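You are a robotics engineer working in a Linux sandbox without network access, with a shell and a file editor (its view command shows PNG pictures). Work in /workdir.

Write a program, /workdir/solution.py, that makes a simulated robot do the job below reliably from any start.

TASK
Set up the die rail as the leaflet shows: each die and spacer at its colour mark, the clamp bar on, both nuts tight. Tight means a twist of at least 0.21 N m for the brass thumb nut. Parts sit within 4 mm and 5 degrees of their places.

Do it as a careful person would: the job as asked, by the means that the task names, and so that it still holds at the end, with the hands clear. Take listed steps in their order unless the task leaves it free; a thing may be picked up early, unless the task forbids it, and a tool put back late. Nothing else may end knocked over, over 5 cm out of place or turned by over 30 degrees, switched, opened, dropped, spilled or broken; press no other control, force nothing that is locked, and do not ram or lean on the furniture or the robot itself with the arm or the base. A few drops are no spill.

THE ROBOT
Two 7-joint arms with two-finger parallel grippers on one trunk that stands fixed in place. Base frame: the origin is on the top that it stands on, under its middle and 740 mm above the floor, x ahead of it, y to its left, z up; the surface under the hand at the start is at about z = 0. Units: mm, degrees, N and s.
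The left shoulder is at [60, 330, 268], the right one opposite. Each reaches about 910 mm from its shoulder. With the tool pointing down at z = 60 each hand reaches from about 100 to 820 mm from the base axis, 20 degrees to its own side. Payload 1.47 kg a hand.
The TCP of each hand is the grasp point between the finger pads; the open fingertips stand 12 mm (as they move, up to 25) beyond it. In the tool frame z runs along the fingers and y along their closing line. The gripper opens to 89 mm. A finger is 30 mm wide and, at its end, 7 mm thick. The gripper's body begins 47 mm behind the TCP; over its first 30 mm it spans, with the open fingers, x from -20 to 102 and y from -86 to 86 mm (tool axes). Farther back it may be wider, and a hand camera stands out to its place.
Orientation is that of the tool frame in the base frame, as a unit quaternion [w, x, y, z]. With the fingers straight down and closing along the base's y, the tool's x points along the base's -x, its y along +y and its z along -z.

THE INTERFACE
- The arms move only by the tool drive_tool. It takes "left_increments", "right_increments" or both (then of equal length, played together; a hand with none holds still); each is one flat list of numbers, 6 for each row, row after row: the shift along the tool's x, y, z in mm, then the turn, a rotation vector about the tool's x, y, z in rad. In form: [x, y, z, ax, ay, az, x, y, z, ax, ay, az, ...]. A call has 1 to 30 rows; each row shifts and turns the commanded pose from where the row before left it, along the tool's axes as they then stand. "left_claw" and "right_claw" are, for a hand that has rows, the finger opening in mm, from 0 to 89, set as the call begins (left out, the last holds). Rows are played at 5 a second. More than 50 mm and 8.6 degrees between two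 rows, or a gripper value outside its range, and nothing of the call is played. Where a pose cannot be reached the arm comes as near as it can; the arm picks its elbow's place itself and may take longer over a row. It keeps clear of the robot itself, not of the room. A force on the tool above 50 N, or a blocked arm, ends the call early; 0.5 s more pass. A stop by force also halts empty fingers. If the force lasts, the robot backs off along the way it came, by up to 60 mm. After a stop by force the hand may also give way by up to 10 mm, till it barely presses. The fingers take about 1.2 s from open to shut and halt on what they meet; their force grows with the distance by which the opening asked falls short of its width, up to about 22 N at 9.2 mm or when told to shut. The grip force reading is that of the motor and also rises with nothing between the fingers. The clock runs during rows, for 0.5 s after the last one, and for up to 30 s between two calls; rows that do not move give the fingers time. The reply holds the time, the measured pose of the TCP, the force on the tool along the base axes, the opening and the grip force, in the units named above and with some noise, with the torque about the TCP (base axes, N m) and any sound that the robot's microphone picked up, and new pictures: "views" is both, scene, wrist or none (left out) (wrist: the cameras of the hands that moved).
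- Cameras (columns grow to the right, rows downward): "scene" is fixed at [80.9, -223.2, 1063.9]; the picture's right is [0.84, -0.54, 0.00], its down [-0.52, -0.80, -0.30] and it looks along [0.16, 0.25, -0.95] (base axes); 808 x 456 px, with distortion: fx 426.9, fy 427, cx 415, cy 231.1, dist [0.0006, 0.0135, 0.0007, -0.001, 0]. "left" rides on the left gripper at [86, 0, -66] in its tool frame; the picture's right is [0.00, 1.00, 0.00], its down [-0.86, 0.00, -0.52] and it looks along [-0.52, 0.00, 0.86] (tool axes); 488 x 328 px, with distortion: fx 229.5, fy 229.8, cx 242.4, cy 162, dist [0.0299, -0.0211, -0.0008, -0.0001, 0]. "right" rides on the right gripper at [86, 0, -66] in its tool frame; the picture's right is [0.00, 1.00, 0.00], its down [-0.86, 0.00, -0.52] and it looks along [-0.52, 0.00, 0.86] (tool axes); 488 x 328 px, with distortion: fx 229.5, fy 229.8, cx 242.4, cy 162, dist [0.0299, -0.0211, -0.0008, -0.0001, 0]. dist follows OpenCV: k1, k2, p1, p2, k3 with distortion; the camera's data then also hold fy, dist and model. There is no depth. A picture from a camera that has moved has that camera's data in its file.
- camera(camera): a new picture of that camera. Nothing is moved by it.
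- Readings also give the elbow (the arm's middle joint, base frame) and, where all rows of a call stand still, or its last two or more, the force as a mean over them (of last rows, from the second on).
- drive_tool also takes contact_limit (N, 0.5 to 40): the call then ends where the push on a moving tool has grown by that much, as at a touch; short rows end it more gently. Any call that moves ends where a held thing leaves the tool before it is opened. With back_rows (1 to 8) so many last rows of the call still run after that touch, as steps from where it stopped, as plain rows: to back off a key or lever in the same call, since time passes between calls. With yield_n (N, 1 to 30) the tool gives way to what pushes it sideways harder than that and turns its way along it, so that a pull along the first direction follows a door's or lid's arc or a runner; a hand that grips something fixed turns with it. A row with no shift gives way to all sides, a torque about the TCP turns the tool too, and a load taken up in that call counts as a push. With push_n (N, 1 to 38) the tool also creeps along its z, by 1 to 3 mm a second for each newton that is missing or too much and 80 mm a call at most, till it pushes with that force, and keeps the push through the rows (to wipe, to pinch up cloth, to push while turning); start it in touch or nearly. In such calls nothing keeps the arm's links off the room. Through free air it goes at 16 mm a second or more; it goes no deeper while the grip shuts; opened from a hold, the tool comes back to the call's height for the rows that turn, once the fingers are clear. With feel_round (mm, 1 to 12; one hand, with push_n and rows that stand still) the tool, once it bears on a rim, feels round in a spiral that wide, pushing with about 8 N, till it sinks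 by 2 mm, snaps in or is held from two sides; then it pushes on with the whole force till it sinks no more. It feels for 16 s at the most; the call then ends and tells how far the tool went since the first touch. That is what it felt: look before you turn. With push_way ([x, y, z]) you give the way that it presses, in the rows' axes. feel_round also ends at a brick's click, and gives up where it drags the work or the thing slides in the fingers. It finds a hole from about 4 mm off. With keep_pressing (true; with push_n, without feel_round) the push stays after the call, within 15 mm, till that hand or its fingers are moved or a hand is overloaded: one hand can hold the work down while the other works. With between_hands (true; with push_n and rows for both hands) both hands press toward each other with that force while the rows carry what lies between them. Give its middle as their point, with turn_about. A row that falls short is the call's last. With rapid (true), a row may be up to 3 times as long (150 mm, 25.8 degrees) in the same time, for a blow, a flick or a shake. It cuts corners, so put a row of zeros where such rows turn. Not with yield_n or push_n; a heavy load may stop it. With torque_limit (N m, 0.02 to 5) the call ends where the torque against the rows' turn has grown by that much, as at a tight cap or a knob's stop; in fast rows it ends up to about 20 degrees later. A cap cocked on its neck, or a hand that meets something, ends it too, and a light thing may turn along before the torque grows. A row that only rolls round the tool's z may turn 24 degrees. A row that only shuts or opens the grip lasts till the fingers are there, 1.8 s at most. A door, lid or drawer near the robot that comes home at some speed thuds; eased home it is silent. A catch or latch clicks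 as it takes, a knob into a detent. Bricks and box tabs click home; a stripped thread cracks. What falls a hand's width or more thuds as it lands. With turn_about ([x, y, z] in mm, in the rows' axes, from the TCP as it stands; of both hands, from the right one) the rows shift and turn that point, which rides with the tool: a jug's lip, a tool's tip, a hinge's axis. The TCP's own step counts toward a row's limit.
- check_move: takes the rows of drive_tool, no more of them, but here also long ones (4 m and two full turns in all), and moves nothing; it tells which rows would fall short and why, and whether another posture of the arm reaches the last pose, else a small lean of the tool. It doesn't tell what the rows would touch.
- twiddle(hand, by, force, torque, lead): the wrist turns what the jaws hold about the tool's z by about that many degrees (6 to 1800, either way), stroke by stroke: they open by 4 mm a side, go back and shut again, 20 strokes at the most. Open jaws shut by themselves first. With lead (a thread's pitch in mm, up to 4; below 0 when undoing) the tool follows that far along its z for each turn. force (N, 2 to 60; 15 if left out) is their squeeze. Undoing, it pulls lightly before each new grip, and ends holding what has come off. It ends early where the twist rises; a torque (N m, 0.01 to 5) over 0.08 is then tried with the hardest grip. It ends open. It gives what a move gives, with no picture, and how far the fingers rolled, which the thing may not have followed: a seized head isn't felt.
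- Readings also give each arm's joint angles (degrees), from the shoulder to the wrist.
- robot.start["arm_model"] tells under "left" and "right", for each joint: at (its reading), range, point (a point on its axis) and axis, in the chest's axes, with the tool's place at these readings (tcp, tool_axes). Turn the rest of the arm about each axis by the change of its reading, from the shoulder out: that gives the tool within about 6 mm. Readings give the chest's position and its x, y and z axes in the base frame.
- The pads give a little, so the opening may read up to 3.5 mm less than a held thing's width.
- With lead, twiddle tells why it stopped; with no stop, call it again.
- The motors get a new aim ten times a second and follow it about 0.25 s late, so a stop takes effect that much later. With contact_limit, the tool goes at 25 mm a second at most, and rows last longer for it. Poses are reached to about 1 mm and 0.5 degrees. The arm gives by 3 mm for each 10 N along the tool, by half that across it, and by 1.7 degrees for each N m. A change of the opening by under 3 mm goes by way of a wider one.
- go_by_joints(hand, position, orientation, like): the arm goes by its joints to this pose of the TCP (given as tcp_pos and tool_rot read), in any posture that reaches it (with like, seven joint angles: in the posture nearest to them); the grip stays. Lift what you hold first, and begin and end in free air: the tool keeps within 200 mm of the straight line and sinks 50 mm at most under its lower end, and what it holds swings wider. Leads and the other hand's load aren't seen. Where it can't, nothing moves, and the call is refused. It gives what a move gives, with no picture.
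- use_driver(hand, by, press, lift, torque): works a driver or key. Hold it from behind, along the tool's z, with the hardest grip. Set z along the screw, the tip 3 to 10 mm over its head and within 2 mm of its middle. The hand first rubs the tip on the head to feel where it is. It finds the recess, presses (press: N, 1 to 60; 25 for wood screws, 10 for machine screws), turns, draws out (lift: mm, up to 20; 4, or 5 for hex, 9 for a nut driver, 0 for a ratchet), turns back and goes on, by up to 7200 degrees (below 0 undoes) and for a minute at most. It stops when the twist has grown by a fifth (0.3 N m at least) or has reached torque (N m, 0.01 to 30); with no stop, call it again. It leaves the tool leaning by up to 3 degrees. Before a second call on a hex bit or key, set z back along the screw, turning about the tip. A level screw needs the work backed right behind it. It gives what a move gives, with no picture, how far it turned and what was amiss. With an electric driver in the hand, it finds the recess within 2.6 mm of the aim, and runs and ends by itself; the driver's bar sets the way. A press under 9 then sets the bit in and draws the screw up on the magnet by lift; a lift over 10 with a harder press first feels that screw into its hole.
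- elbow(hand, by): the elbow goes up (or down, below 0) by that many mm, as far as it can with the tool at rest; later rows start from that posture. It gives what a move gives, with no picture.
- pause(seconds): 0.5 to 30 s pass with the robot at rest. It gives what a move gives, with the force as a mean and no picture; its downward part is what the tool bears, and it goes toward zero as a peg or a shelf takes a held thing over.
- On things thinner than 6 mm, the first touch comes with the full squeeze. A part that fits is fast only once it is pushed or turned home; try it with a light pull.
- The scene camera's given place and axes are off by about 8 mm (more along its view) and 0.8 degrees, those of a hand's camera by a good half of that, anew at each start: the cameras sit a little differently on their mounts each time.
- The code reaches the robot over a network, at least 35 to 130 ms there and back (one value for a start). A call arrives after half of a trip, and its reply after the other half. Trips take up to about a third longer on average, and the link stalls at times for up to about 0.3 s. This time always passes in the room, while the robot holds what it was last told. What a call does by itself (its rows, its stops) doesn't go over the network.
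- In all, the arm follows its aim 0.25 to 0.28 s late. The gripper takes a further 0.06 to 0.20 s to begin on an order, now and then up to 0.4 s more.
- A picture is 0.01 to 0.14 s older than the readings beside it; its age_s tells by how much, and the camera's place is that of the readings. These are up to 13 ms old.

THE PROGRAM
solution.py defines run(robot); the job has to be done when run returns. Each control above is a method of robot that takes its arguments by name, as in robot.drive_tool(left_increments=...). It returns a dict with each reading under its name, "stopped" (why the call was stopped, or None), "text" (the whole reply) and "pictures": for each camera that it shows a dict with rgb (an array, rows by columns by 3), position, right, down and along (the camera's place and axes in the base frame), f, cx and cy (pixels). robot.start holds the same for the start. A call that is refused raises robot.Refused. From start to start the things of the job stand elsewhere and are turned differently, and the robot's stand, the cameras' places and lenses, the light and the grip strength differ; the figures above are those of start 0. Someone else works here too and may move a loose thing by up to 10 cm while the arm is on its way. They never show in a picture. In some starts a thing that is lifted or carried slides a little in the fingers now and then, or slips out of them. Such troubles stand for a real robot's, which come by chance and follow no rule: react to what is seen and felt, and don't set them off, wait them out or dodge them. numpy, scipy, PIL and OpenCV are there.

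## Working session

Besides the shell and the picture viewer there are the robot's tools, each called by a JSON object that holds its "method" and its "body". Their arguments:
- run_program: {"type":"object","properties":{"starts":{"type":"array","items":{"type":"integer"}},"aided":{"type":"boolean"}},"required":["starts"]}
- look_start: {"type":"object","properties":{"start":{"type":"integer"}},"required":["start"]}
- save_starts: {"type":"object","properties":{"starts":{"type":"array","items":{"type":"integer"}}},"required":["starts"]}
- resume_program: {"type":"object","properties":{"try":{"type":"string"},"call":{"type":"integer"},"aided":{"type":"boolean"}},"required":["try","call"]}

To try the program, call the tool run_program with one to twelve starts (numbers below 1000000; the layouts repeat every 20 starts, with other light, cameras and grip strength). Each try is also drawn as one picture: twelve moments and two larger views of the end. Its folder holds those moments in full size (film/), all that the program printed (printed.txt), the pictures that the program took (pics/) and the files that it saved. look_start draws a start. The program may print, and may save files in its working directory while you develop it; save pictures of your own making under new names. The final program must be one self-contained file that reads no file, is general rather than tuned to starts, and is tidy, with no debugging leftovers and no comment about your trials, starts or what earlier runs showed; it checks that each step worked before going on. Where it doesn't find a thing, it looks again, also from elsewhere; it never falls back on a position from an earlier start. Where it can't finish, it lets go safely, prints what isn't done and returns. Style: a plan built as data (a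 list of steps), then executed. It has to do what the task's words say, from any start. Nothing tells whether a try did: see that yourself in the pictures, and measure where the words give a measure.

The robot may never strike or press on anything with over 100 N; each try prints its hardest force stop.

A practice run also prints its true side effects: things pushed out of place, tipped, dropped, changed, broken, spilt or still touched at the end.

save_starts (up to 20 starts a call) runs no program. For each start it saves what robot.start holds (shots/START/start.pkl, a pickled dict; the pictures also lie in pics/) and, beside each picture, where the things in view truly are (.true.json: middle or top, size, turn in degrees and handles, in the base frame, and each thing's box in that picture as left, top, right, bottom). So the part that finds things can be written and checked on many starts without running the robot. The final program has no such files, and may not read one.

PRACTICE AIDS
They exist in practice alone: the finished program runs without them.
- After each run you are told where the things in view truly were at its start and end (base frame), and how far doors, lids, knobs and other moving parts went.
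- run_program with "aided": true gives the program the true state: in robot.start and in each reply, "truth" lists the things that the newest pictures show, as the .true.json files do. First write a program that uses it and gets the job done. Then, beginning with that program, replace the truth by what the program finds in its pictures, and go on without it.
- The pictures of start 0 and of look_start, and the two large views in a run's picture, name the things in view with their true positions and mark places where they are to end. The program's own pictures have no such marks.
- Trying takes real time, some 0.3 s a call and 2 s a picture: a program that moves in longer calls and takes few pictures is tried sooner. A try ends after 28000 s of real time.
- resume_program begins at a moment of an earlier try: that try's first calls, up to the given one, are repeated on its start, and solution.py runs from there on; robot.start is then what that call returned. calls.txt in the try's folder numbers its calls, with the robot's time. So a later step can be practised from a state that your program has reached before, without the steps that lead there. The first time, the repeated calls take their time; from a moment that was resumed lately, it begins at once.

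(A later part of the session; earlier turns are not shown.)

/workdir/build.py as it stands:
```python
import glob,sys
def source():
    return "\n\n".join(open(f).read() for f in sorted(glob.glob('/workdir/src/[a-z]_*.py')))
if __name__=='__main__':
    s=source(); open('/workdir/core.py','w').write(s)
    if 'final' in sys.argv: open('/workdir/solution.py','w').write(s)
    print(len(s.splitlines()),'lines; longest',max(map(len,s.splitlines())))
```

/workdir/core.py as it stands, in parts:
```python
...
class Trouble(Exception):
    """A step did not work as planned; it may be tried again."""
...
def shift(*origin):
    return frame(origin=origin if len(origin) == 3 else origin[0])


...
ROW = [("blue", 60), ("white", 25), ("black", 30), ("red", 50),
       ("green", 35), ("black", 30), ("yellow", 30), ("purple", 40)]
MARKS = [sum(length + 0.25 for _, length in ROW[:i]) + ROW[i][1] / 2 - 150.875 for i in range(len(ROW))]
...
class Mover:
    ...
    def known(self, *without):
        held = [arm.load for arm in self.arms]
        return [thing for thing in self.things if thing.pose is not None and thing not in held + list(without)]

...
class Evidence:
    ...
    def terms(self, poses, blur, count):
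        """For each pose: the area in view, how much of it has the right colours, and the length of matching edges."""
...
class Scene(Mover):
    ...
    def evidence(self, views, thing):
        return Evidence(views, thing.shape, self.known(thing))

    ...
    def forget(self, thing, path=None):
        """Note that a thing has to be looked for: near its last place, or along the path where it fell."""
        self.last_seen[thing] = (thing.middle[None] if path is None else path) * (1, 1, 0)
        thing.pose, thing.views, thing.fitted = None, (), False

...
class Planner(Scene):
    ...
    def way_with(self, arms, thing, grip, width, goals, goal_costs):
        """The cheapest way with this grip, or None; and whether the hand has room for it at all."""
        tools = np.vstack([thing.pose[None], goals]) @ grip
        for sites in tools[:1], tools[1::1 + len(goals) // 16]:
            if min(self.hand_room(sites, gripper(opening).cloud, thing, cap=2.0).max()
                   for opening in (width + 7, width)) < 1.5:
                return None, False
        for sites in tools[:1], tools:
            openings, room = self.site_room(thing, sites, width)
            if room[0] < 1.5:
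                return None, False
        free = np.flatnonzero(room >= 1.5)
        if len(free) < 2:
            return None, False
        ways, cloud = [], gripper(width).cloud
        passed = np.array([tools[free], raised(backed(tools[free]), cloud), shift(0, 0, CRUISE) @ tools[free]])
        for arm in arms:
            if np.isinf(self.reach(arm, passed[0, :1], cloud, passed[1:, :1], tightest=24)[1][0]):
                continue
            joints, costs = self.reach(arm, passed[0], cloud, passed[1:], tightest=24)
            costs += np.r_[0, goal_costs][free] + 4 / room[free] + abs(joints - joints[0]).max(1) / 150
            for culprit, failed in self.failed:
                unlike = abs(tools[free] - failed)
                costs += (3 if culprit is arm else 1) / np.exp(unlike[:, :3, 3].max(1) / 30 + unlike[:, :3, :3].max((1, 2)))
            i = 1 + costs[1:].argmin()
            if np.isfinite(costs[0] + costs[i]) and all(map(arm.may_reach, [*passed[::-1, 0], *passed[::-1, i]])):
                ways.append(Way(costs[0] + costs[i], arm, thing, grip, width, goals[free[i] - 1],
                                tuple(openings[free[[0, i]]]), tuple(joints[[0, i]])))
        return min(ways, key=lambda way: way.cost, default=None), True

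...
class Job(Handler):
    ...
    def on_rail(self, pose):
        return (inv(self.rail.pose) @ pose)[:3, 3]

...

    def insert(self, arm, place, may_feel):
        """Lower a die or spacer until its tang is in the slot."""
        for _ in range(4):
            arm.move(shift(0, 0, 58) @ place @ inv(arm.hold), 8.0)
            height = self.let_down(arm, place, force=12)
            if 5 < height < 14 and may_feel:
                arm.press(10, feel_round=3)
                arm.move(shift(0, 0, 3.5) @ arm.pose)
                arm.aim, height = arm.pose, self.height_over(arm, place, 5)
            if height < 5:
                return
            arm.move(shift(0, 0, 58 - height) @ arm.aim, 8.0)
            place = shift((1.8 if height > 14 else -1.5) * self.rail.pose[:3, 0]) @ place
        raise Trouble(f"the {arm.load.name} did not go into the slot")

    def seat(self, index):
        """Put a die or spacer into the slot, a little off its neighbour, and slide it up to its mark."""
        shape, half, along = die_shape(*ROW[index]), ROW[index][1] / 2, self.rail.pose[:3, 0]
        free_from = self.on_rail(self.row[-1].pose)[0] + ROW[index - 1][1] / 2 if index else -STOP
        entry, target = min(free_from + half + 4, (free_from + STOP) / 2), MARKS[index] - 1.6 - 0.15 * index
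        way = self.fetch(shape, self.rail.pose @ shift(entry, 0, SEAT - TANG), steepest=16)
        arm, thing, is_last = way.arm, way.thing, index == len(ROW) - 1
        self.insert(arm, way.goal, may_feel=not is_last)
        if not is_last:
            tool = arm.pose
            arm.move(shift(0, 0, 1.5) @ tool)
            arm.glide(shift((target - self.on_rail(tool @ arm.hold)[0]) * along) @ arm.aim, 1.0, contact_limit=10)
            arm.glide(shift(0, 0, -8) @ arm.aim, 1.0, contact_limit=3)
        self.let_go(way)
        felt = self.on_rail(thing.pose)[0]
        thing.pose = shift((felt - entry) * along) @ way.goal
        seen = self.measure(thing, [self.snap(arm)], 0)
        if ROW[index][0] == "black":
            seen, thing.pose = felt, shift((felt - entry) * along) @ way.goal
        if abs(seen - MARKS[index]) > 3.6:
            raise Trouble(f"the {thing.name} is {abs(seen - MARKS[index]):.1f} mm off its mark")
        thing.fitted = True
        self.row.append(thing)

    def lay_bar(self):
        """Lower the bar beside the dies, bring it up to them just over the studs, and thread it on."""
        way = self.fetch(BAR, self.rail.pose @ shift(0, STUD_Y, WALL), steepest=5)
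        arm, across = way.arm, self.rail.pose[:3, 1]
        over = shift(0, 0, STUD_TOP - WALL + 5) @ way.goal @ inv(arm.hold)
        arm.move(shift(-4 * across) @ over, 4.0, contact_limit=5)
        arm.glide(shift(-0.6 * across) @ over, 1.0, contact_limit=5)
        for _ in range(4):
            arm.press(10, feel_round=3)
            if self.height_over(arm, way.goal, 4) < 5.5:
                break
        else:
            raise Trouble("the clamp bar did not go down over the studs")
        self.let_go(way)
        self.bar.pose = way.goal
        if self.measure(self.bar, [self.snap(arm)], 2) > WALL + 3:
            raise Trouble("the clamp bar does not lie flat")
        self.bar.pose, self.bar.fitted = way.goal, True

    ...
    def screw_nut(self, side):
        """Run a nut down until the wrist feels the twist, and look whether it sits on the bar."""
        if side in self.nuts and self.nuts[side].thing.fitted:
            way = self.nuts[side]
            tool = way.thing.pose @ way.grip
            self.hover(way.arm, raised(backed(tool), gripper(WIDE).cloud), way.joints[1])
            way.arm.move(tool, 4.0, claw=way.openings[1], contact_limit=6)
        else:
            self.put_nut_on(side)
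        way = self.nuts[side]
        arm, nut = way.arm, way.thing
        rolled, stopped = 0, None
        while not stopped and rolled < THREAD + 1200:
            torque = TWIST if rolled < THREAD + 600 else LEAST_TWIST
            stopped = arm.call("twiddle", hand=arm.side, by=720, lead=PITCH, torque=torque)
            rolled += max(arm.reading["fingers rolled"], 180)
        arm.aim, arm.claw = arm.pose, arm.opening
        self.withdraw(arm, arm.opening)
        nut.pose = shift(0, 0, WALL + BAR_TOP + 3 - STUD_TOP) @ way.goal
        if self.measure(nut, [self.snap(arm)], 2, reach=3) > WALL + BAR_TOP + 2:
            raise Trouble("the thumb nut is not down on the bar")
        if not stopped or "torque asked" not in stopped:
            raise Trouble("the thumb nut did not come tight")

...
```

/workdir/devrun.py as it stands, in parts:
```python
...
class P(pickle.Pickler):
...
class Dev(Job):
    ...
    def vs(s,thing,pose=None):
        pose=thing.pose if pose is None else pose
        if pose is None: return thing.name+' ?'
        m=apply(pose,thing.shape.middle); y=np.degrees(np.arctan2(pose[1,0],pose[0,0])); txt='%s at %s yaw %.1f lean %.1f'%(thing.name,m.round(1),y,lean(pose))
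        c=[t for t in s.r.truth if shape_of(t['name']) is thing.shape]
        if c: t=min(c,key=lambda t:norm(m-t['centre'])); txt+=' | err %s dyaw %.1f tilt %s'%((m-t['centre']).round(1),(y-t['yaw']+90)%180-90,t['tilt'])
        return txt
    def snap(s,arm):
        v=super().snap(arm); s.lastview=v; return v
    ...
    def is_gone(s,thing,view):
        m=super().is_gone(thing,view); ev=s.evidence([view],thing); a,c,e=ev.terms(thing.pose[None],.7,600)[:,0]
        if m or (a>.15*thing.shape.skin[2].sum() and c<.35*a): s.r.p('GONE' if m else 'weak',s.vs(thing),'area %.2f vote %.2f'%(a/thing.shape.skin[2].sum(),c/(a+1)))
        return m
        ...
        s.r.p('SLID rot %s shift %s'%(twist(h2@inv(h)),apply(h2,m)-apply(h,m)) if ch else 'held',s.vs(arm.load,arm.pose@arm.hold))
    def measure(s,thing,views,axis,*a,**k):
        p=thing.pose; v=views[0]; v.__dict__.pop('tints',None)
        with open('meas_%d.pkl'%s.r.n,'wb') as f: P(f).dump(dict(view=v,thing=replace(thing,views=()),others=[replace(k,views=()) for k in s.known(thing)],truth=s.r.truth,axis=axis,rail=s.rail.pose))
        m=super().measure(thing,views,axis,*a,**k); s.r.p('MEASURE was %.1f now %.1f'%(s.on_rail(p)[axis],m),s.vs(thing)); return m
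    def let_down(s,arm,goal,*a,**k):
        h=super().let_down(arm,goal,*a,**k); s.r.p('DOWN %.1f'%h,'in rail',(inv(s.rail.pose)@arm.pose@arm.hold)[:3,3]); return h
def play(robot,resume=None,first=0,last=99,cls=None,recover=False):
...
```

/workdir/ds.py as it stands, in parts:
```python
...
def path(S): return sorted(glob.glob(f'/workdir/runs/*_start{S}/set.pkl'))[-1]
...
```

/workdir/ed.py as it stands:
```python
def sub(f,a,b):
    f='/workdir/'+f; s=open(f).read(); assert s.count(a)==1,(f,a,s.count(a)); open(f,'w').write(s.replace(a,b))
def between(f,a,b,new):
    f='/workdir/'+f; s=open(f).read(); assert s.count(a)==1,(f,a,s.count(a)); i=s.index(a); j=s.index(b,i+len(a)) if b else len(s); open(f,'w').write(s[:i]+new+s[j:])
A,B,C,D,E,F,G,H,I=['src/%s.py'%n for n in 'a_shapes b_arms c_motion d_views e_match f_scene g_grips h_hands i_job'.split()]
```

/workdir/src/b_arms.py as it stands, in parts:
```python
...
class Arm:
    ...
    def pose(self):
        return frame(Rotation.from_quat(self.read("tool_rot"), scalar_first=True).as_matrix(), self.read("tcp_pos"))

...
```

```bash
cd /workdir; cat > e1.py <<'E'
from ed import *
between(I,"    def measure(","    def insert",'''    def measure(self, thing, arm, axis):
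        """Look how far along one of the rail's axes a fitted part sits."""
        view = self.snap(arm)
        if self.is_gone(thing, view):
            self.forget(thing)
            raise Trouble(f"the {thing.name} is not on the rail")
        poses = shift(np.linspace(-9, 9, 73)[:, None] * self.rail.pose[:3, axis]) @ thing.pose
        _, _, edges = self.evidence([view], thing).terms(poses, 0.7, 600)
        thing.pose = poses[edges.argmax()]
        return self.on_rail(thing.pose)[axis]

''')
sub(I,'''        seen = self.measure(thing, [self.snap(arm)], 0)
        if ROW[index][0] == "black":
            seen, thing.pose = felt, shift((felt - entry) * along) @ way.goal
        if abs(seen - MARKS[index]) > 3.6:
            raise Trouble(f"the {thing.name} is {abs(seen - MARKS[index]):.1f} mm off its mark")
''','''        if abs(self.measure(thing, arm, 0) - felt) < 2.5:       # the arm is more exact than the camera
            thing.pose = shift((felt - entry) * along) @ way.goal
        off = abs(self.on_rail(thing.pose)[0] - MARKS[index])
        if off > 3.3:
            raise Trouble(f"the {thing.name} is {off:.1f} mm off its mark")
''')
sub(I,"self.measure(self.bar, [self.snap(arm)], 2)","self.measure(self.bar, arm, 2)")
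sub(I,"self.measure(nut, [self.snap(arm)], 2, reach=3)","self.measure(nut, arm, 2)")
sub(G,"""                unlike = abs(tools[free] - failed)
                costs += (3 if culprit is arm else 1) / np.exp(unlike[:, :3, 3].max(1) / 30 + unlike[:, :3, :3].max((1, 2)))
""","""                unlike = abs(tools[free] - failed)[:, :3]
                costs += (1 + 2 * (culprit is arm)) / np.exp(unlike[..., 3].max(1) / 30 + unlike[..., :3].max((1, 2)))
""")
between('devrun.py',"    def measure(","    def let_down",'''    def measure(s,thing,arm,axis):
        p=thing.pose
        try: m=super().measure(thing,arm,axis)
        finally:
            v=s.lastview; v.__dict__.pop('tints',None)
            with open('meas_%d.pkl'%s.r.n,'wb') as f: P(f).dump(dict(view=v,thing=replace(thing,pose=p,views=()),others=[replace(k,views=()) for k in s.known(thing)],truth=s.r.truth,axis=axis,rail=s.rail.pose))
        s.r.p('MEASURE was %.1f now %.1f'%(s.on_rail(p)[axis],m),s.vs(thing)); return m
''')
E
python3 e1.py; python3 build.py; cat > solution.py <<'E'
import sys; sys.path.insert(0,'/workdir')
from devrun import *
def run(robot): play(robot)
E
grep -h "SEATED" runs/030*/log.txt | awk '{print $2,$3}' | tr -d '[' | awk '{printf "%s ",$1}'; echo; for s in 4 12 13 9; do echo == $s; grep -E "^[A-Za-z]|REFUSED" runs/030_start$s/log.txt | grep -E "TROUBLE|REFUSED|SLID|GONE|DRIFT|\[\]" | cut -c1-215; done; sed -n '/STEP screw_nut (-1/,/STEP screw_nut (1/p' runs/030_start9/log.txt | cut -c1-220
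```

```text
1802 lines; longest 120
-1.17 -0.17 -1.08 -0.97 -1.31 -1.73 -1.89 0.32 -0.47 -0.04 -1.08 -1.6 -1.79 -1.85 -1.91 0.27 -0.56 -1.12 -1.4 -1.29 -1.8 -1.56 -0.5 -1.14 -1.1 -1.59 -0.63 -0.69 -1.36 -0.94 -1.46 -1.39 -1.97 0.33 -1.17 -0.49 -0.42 -1.73 -3.19 -0.9 -1.85 0.49 
== 4
SLID rot [-0. -0.  0.] shift [-0.03  0.   12.7 ] blue die at [324.7   9.8 105.5] yaw 90.1 lean 0.3 | err [-0.3 -0.2  0.5] dyaw 0.1 tilt 1
SLID rot [ 0. -1.  0.] shift [-0.11  0.   13.32] white die at [499.7 358.7 104.5] yaw 60.3 lean 1.2 | err [-0.3  0.7  0.5] dyaw 0.3 tilt 0
   REFUSED go_by_joints right position=[385.1, -591.4, 122.4] it found no way there; nothing moved [-49.  13.  -2. 170. -20. -59.  -1.]
   REFUSED go_by_joints right position=[481.6, -551.5, 102.7] it found no way there; nothing moved [-28.   6.  -5. 154. -16. -17. -26.]
SLID rot [ 0. -1. -0.] shift [-0.23 -0.    4.6 ] spacer at [ 325.2 -178.   107.3] yaw -90.2 lean 1.2 | err [ 0.2 -0.   1.3] dyaw -0.2 tilt 0
SLID rot [-0.   -0.   -0.68] shift [ 0. -0.  0.] clamp bar at [ 409.6 -110.1  112.8] yaw -89.4 lean 0.3 | err [-0.4 -0.1 -0.2] dyaw 0.6 tilt 0
SLID rot [ 0.   -0.    0.56] shift [0. 0. 0.] clamp bar at [ 299.6 -109.9  113.7] yaw -90.4 lean 0.2 | err [-0.4  0.1 -0.3] dyaw -0.4 tilt 0
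== 12
SLID rot [ 0. -4.  0.] shift [-0.1  -0.   -0.38] green die at [ 500.7 -459.6  118.8] yaw -89.9 lean 3.7 | err [-0.3  0.4  0.8] dyaw 0.1 tilt 1
SLID rot [0.   0.   0.75] shift [0. 0. 0.] clamp bar at [426.9 111.8 113.3] yaw -88.7 lean 0.2 | err [-0.1 -0.2 -0.7] dyaw -0.7 tilt 0
SLID rot [-0.   0.  -0.7] shift [-0. -0. -0.] clamp bar at [300.4  90.7 113.7] yaw -89.5 lean 0.2 | err [-0.6 -0.3 -0.3] dyaw -0.5 tilt 0
== 13
IDENT [ 158. -267.   27.] yellow die -> []
IDENT [ 172. -260.   28.] yellow die -> []
IDENT [ 549. -107.   52.] yellow die -> []
SLID rot [ 0. -0. -0.] shift [0.05 0.   8.9 ] blue die at [324.8 108.7 109.3] yaw -90.1 lean 0.4 | err [-0.2 -0.3 -0.7] dyaw -0.1 tilt 1
SLID rot [0. 1. 0.] shift [0.2 0.  4.3] spacer at [325.1  36.7 107.3] yaw -90.2 lean 0.8 | err [ 0.1 -0.3 -0.7] dyaw -0.2 tilt 0
GONE thumb nut at [461.8 -12.3  17.4] yaw -169.0 lean 0.0 | err [-0.2  0.7  0.4] dyaw -74.0 tilt 0 area 0.75 vote -0.18
TROUBLE no longer in its place: thumb nut ['lay_bar', 'fetch', 'take', 'take', 'check_round']
SLID rot [ 0.   -0.    0.07] shift [ 0. -0.  0.] clamp bar at [406.9  26.9 113.8] yaw -94.8 lean 0.0 | err [-0.1 -0.1 -0.2] dyaw 0.2 tilt 0
SLID rot [-0.    0.   -0.09] shift [-0. -0. -0.] clamp bar at [299.5  -9.4 114. ] yaw -89.9 lean 0.3 | err [0.5 0.6 0. ] dyaw 0.1 tilt 0
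== 9
SLID rot [-0. -0.  0.] shift [ 0.  -0.  -2.2] spacer at [ 274.7 -113.2  114.2] yaw -90.0 lean 0.0 | err [-0.3 -0.2  3.2] dyaw 0.0 tilt 0
SLID rot [-0.  1.  0.] shift [ 0.15 -0.    2.69] red die at [ 275.4 -153.    41.6] yaw -90.0 lean 0.9 | err [ 0.4 -0.   1.6] dyaw -0.0 tilt 0
SLID rot [-0.    0.   -0.65] shift [0. 0. 0.] clamp bar at [ 347.8 -169.1  113.8] yaw -90.4 lean 0.2 | err [-0.2 -0.1 -0.2] dyaw 0.6 tilt 0
SLID rot [ 0.  -0.   1.1] shift [ 0.  0. -0.] clamp bar at [ 249.4 -159.7  113.7] yaw -91.1 lean 0.1 | err [-0.6  0.3 -0.3] dyaw -0.1 tilt 0
TROUBLE the thumb nut slipped out of the fingers ['screw_nut', 'put_nut_on', 'fetch', 'take', 'take', 'move', 'glide', 'drive', 'call']
STEP screw_nut (-1,) 10
  479 t694 [1.0+1.8] go_by l position=[487.8, 74.5, 266.6] -> [487.6, 75.0, 267.2] F[0.1, -1.1, -0.3] w88.9 g0.0 3.0  
  480 t696 [0.0+3.0] go_by l position=[350.0, 630.0, 320.0] -> [350.9, 629.3, 319.8] F[0.3, 0.4, -0.6] w88.9 g0.0 1.0  
TAKE thumb nut at [ 407.6 -135.5   17.8] yaw -165.3 lean 0.0 | err [-0.4 -0.5  0.8] dyaw -74.3 tilt 0 right c2.5 w29 open[45 45] lean 0>0 g[ 0.  -0.   9.1] goal [249.34  26.91  50.  ]
  541 t707 [0.1+2.2] go_by r position=[407.6, -135.5, 104.0] -> [407.8, -136.1, 104.5] F[-1.4, 0.0, -0.8] w88.5 g0.0 7.0  
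  542 t709 [0.0+1.3] drive r right=[-0.0, -0.0, 18.4, 0.0, -0.0, -0.0] contact_limit=6 right_claw=45.0 -> [408.0, -136.3, 86.0] F[1.1, 0.2, 0.3] w45.6 g0.2   
  543 t710 [0.0+1.7] drive r right=[0.0, 0.0, 0.0, 0.0, 0.0, 0.0] views=wrist -> [408.1, -136.3, 86.2] F[0.1, -1.2, 0.4] w45.6 g0.0   
  544 t714 [3.0+3.0] drive r right=[-0.2, -0.3, 44.9, 0.0, 0.0, -0.5] contact_limit=6 -> [408.1, -135.9, 41.1] F[0.4, -0.5, -0.1] w45.6 g0.1   
  545 t716 [0.0+2.5] drive r right=[0.0, 0.0, 0.0, 0.0, 0.0, 0.0] right_claw=0.0 -> [408.1, -135.9, 41.2] F[0.9, -0.2, 0.6] w28.7 g27.8   
  546 t719 [0.0+2.3] drive r right=[0.0, 0.0, -15.0, -0.0, 0.0, 0.0] contact_limit=18 -> [407.8, -136.3, 56.2] F[-0.4, 0.3, -0.4] w0.0 g17.6  stopped in row 8 (right hand): the held thing left the tool; the commanded pos
TROUBLE the thumb nut slipped out of the fingers ['screw_nut', 'put_nut_on', 'fetch', 'take', 'take', 'move', 'glide', 'drive', 'call']
  547 t721 [0.1+1.4] drive r right=[0.0, 0.0, 0.0, 0.0, 0.0, 0.0] right_claw=8.0 -> [407.7, -136.3, 56.1] F[0.3, -0.5, -0.4] w8.1 g0.1   
  548 t724 [0.0+2.0] drive r right=[-0.0, 0.0, -45.0, 0.0, -0.0, 0.0] contact_limit=8 -> [406.9, -136.6, 100.8] F[0.1, 0.2, 0.1] w8.1 g0.1   
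  549 t725 [0.0+0.9] drive r right=[0.0, 0.0, -15.0, 0.0, -0.0, 0.0] right_claw=89.0 -> [406.7, -137.9, 115.8] F[0.4, -0.1, -0.6] w70.8 g0.1   
  550 t726 [0.3+1.0] go_by r position=[423.1, -79.4, 194.0] -> [423.1, -80.1, 194.2] F[0.3, 1.0, -0.4] w88.7 g0.1 10.0  
  551 t728 [0.0+2.1] drive r right=[0.0, 0.0, 0.0, 0.0, 0.0, 0.0] views=wrist -> [423.0, -79.3, 194.1] F[0.8, 0.0, 0.1] w88.7 g0.0   
  552 t731 [0.1+2.5] go_by r position=[437.2, -187.0, 194.0] -> [437.2, -187.0, 193.8] F[0.1, 0.3, -0.2] w88.7 g0.1 2.0  
  553 t732 [0.0+1.6] drive r right=[0.0, 0.0, 0.0, 0.0, 0.0, 0.0] views=wrist -> [437.2, -187.0, 193.7] F[0.5, 0.8, 0.4] w88.7 g0.1   
  554 t734 [1.2+1.3] go_by r position=[420.8, -144.3, 116.1] -> [420.8, -143.8, 116.1] F[-0.6, 0.3, -0.4] w88.7 g0.1 6.0  
  555 t734 [0.0+1.6] drive r right=[0.0, 0.0, 0.0, 0.0, 0.0, 0.0] views=wrist -> [420.8, -144.5, 115.4] F[-0.2, 1.1, 0.1] w88.7 g0.2   
  556 t738 [0.2+2.7] go_by r position=[419.2, -131.9, 116.1] -> [419.1, -131.5, 115.5] F[-0.6, 0.0, -0.2] w88.7 g0.1 4.0  
  557 t739 [0.0+1.5] drive r right=[0.0, 0.0, 0.0, 0.0, 0.0, 0.0] views=wrist -> [419.1, -131.6, 115.5] F[0.5, 0.2, -0.2] w88.7 g0.0   
IDENT [ 417. -138.   19.] thumb nut -> ['thumb nut at [ 417.  -137.6   17.2] yaw 169.9 lean 0.0 | err [-0.   0.4  0.2] dyaw 73.9 tilt 0']
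  558 t743 [2.9+2.7] go_by r position=[350.0, -630.0, 320.0] -> [350.8, -629.9, 320.2] F[-0.7, 0.2, -0.1] w88.7 g0.1 1.0  
TAKE thumb nut at [ 417.  -137.6   17.2] yaw 169.9 lean 0.0 | err [-0.   0.4  0.2] dyaw 73.9 tilt 0 right c2.8 w29 open[45 45] lean 0>0 g[-0.  -0.   9.1] goal [249.34  26.91  50.  ]
  619 t754 [0.1+2.2] go_by r position=[417.0, -137.6, 104.0] -> [417.8, -138.2, 103.7] F[-0.7, -0.4, 0.5] w88.7 g0.1 12.0  
  620 t756 [0.0+1.2] drive r right=[0.0, 0.0, 19.1, -0.0, -0.0, 0.0] contact_limit=6 right_claw=45.0 -> [417.2, -138.3, 85.3] F[0.0, 0.3, -0.9] w44.4 g0.0   
  621 t756 [0.0+1.6] drive r right=[0.0, 0.0, 0.0, 0.0, 0.0, 0.0] views=wrist -> [417.1, -138.3, 85.3] F[-0.1, 0.0, 1.1] w44.4 g0.1   
  622 t761 [4.4+2.8] drive r right=[0.2, -0.1, 44.4, 0.0, 0.0, 1.4] contact_limit=6 -> [417.2, -139.2, 41.5] F[0.1, 1.1, -0.7] w44.4 g0.1   
  623 t763 [0.0+2.2] drive r right=[0.0, 0.0, 0.0, 0.0, 0.0, 0.0] right_claw=0.0 -> [417.2, -139.2, 41.6] F[-0.3, -0.3, 0.4] w29.2 g28.4   
  624 t765 [0.0+2.4] drive r right=[0.0, -0.0, -15.0, 0.0, -0.0, -0.0] contact_limit=18 -> [417.5, -137.6, 55.7] F[0.0, -1.0, -0.7] w29.2 g27.7   
  625 t767 [0.1+2.4] drive r right=[0.0, -0.0, -71.3, 0.0, -0.0, -0.0] -> [417.1, -139.1, 126.5] F[-0.7, -0.1, -0.4] w29.2 g27.4   
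  626 t768 [0.0+1.8] drive r right=[0.0, 0.0, 0.0, 0.0, 0.0, 0.0] views=wrist -> [417.0, -139.2, 126.3] F[0.4, 0.3, -1.0] w29.2 g27.6   
held thumb nut at [ 416.5 -137.9  102.5] yaw 168.4 lean 0.1 | err [-0.5  0.1  0.5] dyaw 72.4 tilt 0
  627 t770 [0.8+2.5] go_by r position=[250.5, 26.2, 126.8] -> [250.4, 25.8, 126.5] F[-0.9, -0.4, 0.2] w28.1 g27.6 5.0  
  628 t771 [0.0+2.0] drive r right=[0.0, 0.0, 0.0, 0.0, 0.0, 0.0] views=wrist -> [250.8, 25.8, 126.4] F[-0.4, 0.2, -0.5] w28.1 g27.7   
held thumb nut at [249.5  26.5 102.6] yaw -150.1 lean 0.2 | err [-0.5  0.5  0.6] dyaw 83.9 tilt 0
  629 t774 [0.6+4.1] drive r right=[-0.0, -0.0, 37.0, -0.0, -0.0, -0.0] contact_limit=4 -> [250.7, 25.3, 90.3] F[-0.7, -1.0, -0.6] w28.1 g27.5   
  630 t787 [0.0+17.4] drive r right=[0.0, 0.0, 0.0, 0.0, 0.0, 0.0] push_n=8 push_way=[1.229967842927629e-16, -1.3200750785703906e-19, 0.9999999999999778] feel_round=3 -> [249.7, 26.4, 82.3] F[0.3, 0.1, 0.3] w27.3 g28.2  
  631 t838 [0.0+49.2] twidd r by=720 lead=1.25 torque=0.28 -> [249.6, 26.7, 79.7] F[0.7, -0.6, -0.3] w41.9 g0.0   t: 837.5
  632 t889 [0.0+53.6] twidd r by=720 lead=1.25 torque=0.28 -> [248.6, 27.5, 77.9] F[0.1, -0.3, -0.2] w41.9 g0.1   t: 889.1
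  633 t941 [0.0+57.3] twidd r by=720 lead=1.25 torque=0.28 -> [249.2, 27.5, 75.8] F[0.4, -0.7, 0.2] w41.9 g0.0   t: 940.7
  634 t954 [0.0+21.5] twidd r by=720 lead=1.25 torque=0.28 -> [249.3, 27.7, 75.5] F[-0.1, 0.2, 0.3] w41.9 g0.0  the twist at the wrist rose to the torque asked for t: 953.8
  635 t956 [0.0+1.2] drive r right=[0.0, 0.0, 0.0, 0.0, 0.0, 0.0] right_claw=41.9 -> [249.3, 27.7, 75.5] F[0.0, -0.3, 0.3] w41.9 g0.0   
  636 t958 [0.0+1.8] drive r right=[-0.0, 0.0, -45.0, 0.0, -0.0, 0.0] contact_limit=8 -> [248.4, 27.8, 119.8] F[-0.1, 0.7, 0.3] w41.9 g0.1   
  637 t960 [0.0+1.3] drive r right=[0.3, -0.0, -15.0, 0.0, -0.0, 0.0] right_claw=89.0 -> [248.0, 28.6, 134.7] F[-0.2, -0.6, -0.1] w88.8 g0.0   
  638 t961 [0.0+1.6] drive r right=[0.0, 0.0, 0.0, 0.0, 0.0, 0.0] views=wrist -> [248.0, 28.6, 134.7] F[0.0, -0.1, 0.6] w88.8 g0.0   
MEASURE was 42.0 now 39.5 thumb nut at [249.3  26.9  50.5] yaw -149.9 lean 0.0 | err [ 0.3 -0.1  0.5] dyaw -62.9 tilt 0
STEP screw_nut (1,) 11
```

```bash
cd /workdir && ls && cat solution.py && python3 build.py && wc -l core.py && cat show.sh && cat devrun.py
```

```text
__pycache__
build.py
cal0.pkl
cal1.pkl
cal17.pkl
collect.py
core.py
dev.py
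devrun.py
ds.py
e1.py
ed.py
fake.py
geo.py
kin.py
lay.py
mont.py
pics
probe.npy
rec.py
runs
shots
show.sh
solution.py
src
start0
t1.py
t10.py
t11.py
t12.py
t13.py
t14.py
t15.py
t16.py
t17.py
t18.py
t19.py
t2.py
t20.py
t21.py
t22.py
t23.py
t24.py
t25.py
t26.py
t27.py
t28.py
t29.py
t3.py
t30.py
t4.py
t5.py
t6.py
t7.py
t8.py
t9.py
tmp
view
import sys; sys.path.insert(0,'/workdir')
from devrun import *
def run(robot): play(robot)
1802 lines; longest 120
1802 core.py
#!/bin/bash
# show.sh RUN [pattern]
for d in runs/$1_start*; do echo == $d; sed -n '/STEP seat\|STEP lay\|STEP scr\|STEP tight/,$p' $d/log.txt | grep -E "^[A-Za-z]|REFUSED" | grep -vE "${2:-STEP}" | cut -c1-${3:-200}; done
"""Development only: run the job with logging, checkpoints and comparison with the truth."""
import sys,os,pickle,time,traceback,glob,json; sys.path.insert(0,'/workdir')
import core
from core import *
import rec
np.set_printoptions(precision=2,suppress=True,linewidth=200)
SHAPES={'bar':BAR,'nut':NUT,'rail':RAIL,'block':BLOCK,'rest':REST,'leaf':LEAFLET,'trunk':TRUNK,**{c:die_shape(c,l) for c,l in ROW}}
class P(pickle.Pickler):
    def persistent_id(s,o):
        if isinstance(o,rec.Rec): return 'robot'
        if isinstance(o,Shape):
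            for k,v in SHAPES.items():
                if v is o: return k
class U(pickle.Unpickler):
    def persistent_load(s,k): return s.robot if k=='robot' else SHAPES[k]
def save(job,name):
    for t in job.things:
        for v in t.views: v.__dict__.pop('tints',None)
    with open(name,'wb') as f: P(f).dump(job.__dict__)
def restore(name,robot,cls):
    with open(name,'rb') as f: u=U(f); u.robot=robot; d=u.load()
    job=cls.__new__(cls); job.__dict__.update(d); job.r=robot
    return job
def shape_of(name):
    if 'marked' in name: return SHAPES[name.split('-')[0]]
    return {'gap spacer':SHAPES['black'],'brass thumb nut':NUT,'clamp bar':BAR,'bar rest':REST,'die block':BLOCK,'leaflet':LEAFLET}.get(name)
TRUST=True
class Dev(Job):
    def __init__(s,r): s.r=r; super().__init__(r)
    def vs(s,thing,pose=None):
        pose=thing.pose if pose is None else pose
        if pose is None: return thing.name+' ?'
        m=apply(pose,thing.shape.middle); y=np.degrees(np.arctan2(pose[1,0],pose[0,0])); txt='%s at %s yaw %.1f lean %.1f'%(thing.name,m.round(1),y,lean(pose))
        c=[t for t in s.r.truth if shape_of(t['name']) is thing.shape]
        if c: t=min(c,key=lambda t:norm(m-t['centre'])); txt+=' | err %s dyaw %.1f tilt %s'%((m-t['centre']).round(1),(y-t['yaw']+90)%180-90,t['tilt'])
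        return txt
    def snap(s,arm):
        v=super().snap(arm); s.lastview=v; return v
    def identify(s,place,guess):
        before=s.missing(); super().identify(place,guess); new=[t for t in before if t.pose is not None]
        s.r.p('IDENT',place.round(),guess.name,'->',[s.vs(t) for t in new])
    def is_gone(s,thing,view):
        m=super().is_gone(thing,view); ev=s.evidence([view],thing); a,c,e=ev.terms(thing.pose[None],.7,600)[:,0]
        if m or (a>.15*thing.shape.skin[2].sum() and c<.35*a): s.r.p('GONE' if m else 'weak',s.vs(thing),'area %.2f vote %.2f'%(a/thing.shape.skin[2].sum(),c/(a+1)))
        return m
    def has_drifted(s,thing,view):
        m=super().has_drifted(thing,view)
        if m: s.r.p('DRIFTED',s.vs(thing))
        return m
    def take(s,w):
        s.r.p('TAKE',s.vs(w.thing),'%s c%.1f w%d open%s lean %d>%d g%s'%(w.arm.side,w.cost,w.width,np.array(w.openings),180-lean(w.thing.pose@w.grip),180-lean(w.goal@w.grip),(w.grip[:3,3]+w.grip[:3,2]*fingertip(w.width)).round(1)),'goal',w.goal[:3,3]); super().take(w)
    def keep_hand(s,arm,view,tag):
        c=[t for t in s.r.truth if shape_of(t['name']) is arm.load.shape]; m=apply(arm.pose@arm.hold,arm.load.shape.middle)
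        t=min(c,key=lambda t:norm(m-t['centre'])) if c else None
        view.__dict__.pop('tints',None)
        with open('hand_%d_%s.pkl'%(s.r.n,tag),'wb') as f: P(f).dump(dict(view=view,hold=arm.hold,tool=arm.pose,thing=replace(arm.load,views=()),others=[replace(k,views=()) for k in s.known()],truth=t,width=arm.opening))
    def see_load(s,arm):
        h=arm.hold; super().see_load(arm); h2=arm.hold; arm.hold=h; s.keep_hand(arm,s.lastview,'x'); arm.hold=h2; m=arm.load.shape.middle
        ch=norm(h-h2)>1e-6
        s.r.p('SLID rot %s shift %s'%(twist(h2@inv(h)),apply(h2,m)-apply(h,m)) if ch else 'held',s.vs(arm.load,arm.pose@arm.hold))
    def measure(s,thing,arm,axis):
        p=thing.pose
        try: m=super().measure(thing,arm,axis)
        finally:
            v=s.lastview; v.__dict__.pop('tints',None)
            with open('meas_%d.pkl'%s.r.n,'wb') as f: P(f).dump(dict(view=v,thing=replace(thing,pose=p,views=()),others=[replace(k,views=()) for k in s.known(thing)],truth=s.r.truth,axis=axis,rail=s.rail.pose))
        s.r.p('MEASURE was %.1f now %.1f'%(s.on_rail(p)[axis],m),s.vs(thing)); return m
    def let_down(s,arm,goal,*a,**k):
        h=super().let_down(arm,goal,*a,**k); s.r.p('DOWN %.1f'%h,'in rail',(inv(s.rail.pose)@arm.pose@arm.hold)[:3,3]); return h
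def play(robot,resume=None,first=0,last=99,cls=None,recover=False):
    cls=cls or Dev
    r=rec.Rec(robot); job=restore(resume,r,cls) if resume else cls(r)
    if resume:
        for a in job.arms: a.reading=robot.start
        r.n=int(resume.split('_')[-1][:-4])
    for number,(words,name,args) in list(enumerate(PLAN))[first:last]:
        r.p('STEP',name,args,number)
        for attempt in range(ATTEMPTS):
            try:
                if attempt or recover: recover=False; job.recover()
                getattr(job,name)(*args); break
            except Trouble as e:
                r.p('TROUBLE',e,[f.name for f in traceback.extract_tb(e.__traceback__)][1:]); print(number,name,args,'trouble:',e); save(job,'fail%d_%d.pkl'%(number,r.n))
            except Exception as e:
                r.p('CRASH',traceback.format_exc()[-1200:]); print('CRASH',name,args,e); save(job,'fail%d_%d.pkl'%(number,r.n)); return job
        else: print('GAVE UP'); r.p('GAVE UP'); return job
        save(job,'ck%d_%d.pkl'%(number+1,r.n))
        if name=='seat': t=job.row[-1]; r.p('SEATED',job.on_rail(t.pose)-(MARKS[args[0]],0,14),job.vs(t))
        if name=='survey':
            for t in job.large: r.p(job.vs(t))
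    print('done',round(time.time()-r.t0)); r.p('DONE'); return job

def resumed(robot,f):
    r=rec.Rec(robot); job=restore(f,r,Dev); r.n=int(f.split('_')[-1][:-4])
    for a in job.arms: a.reading=robot.start
    return job
```

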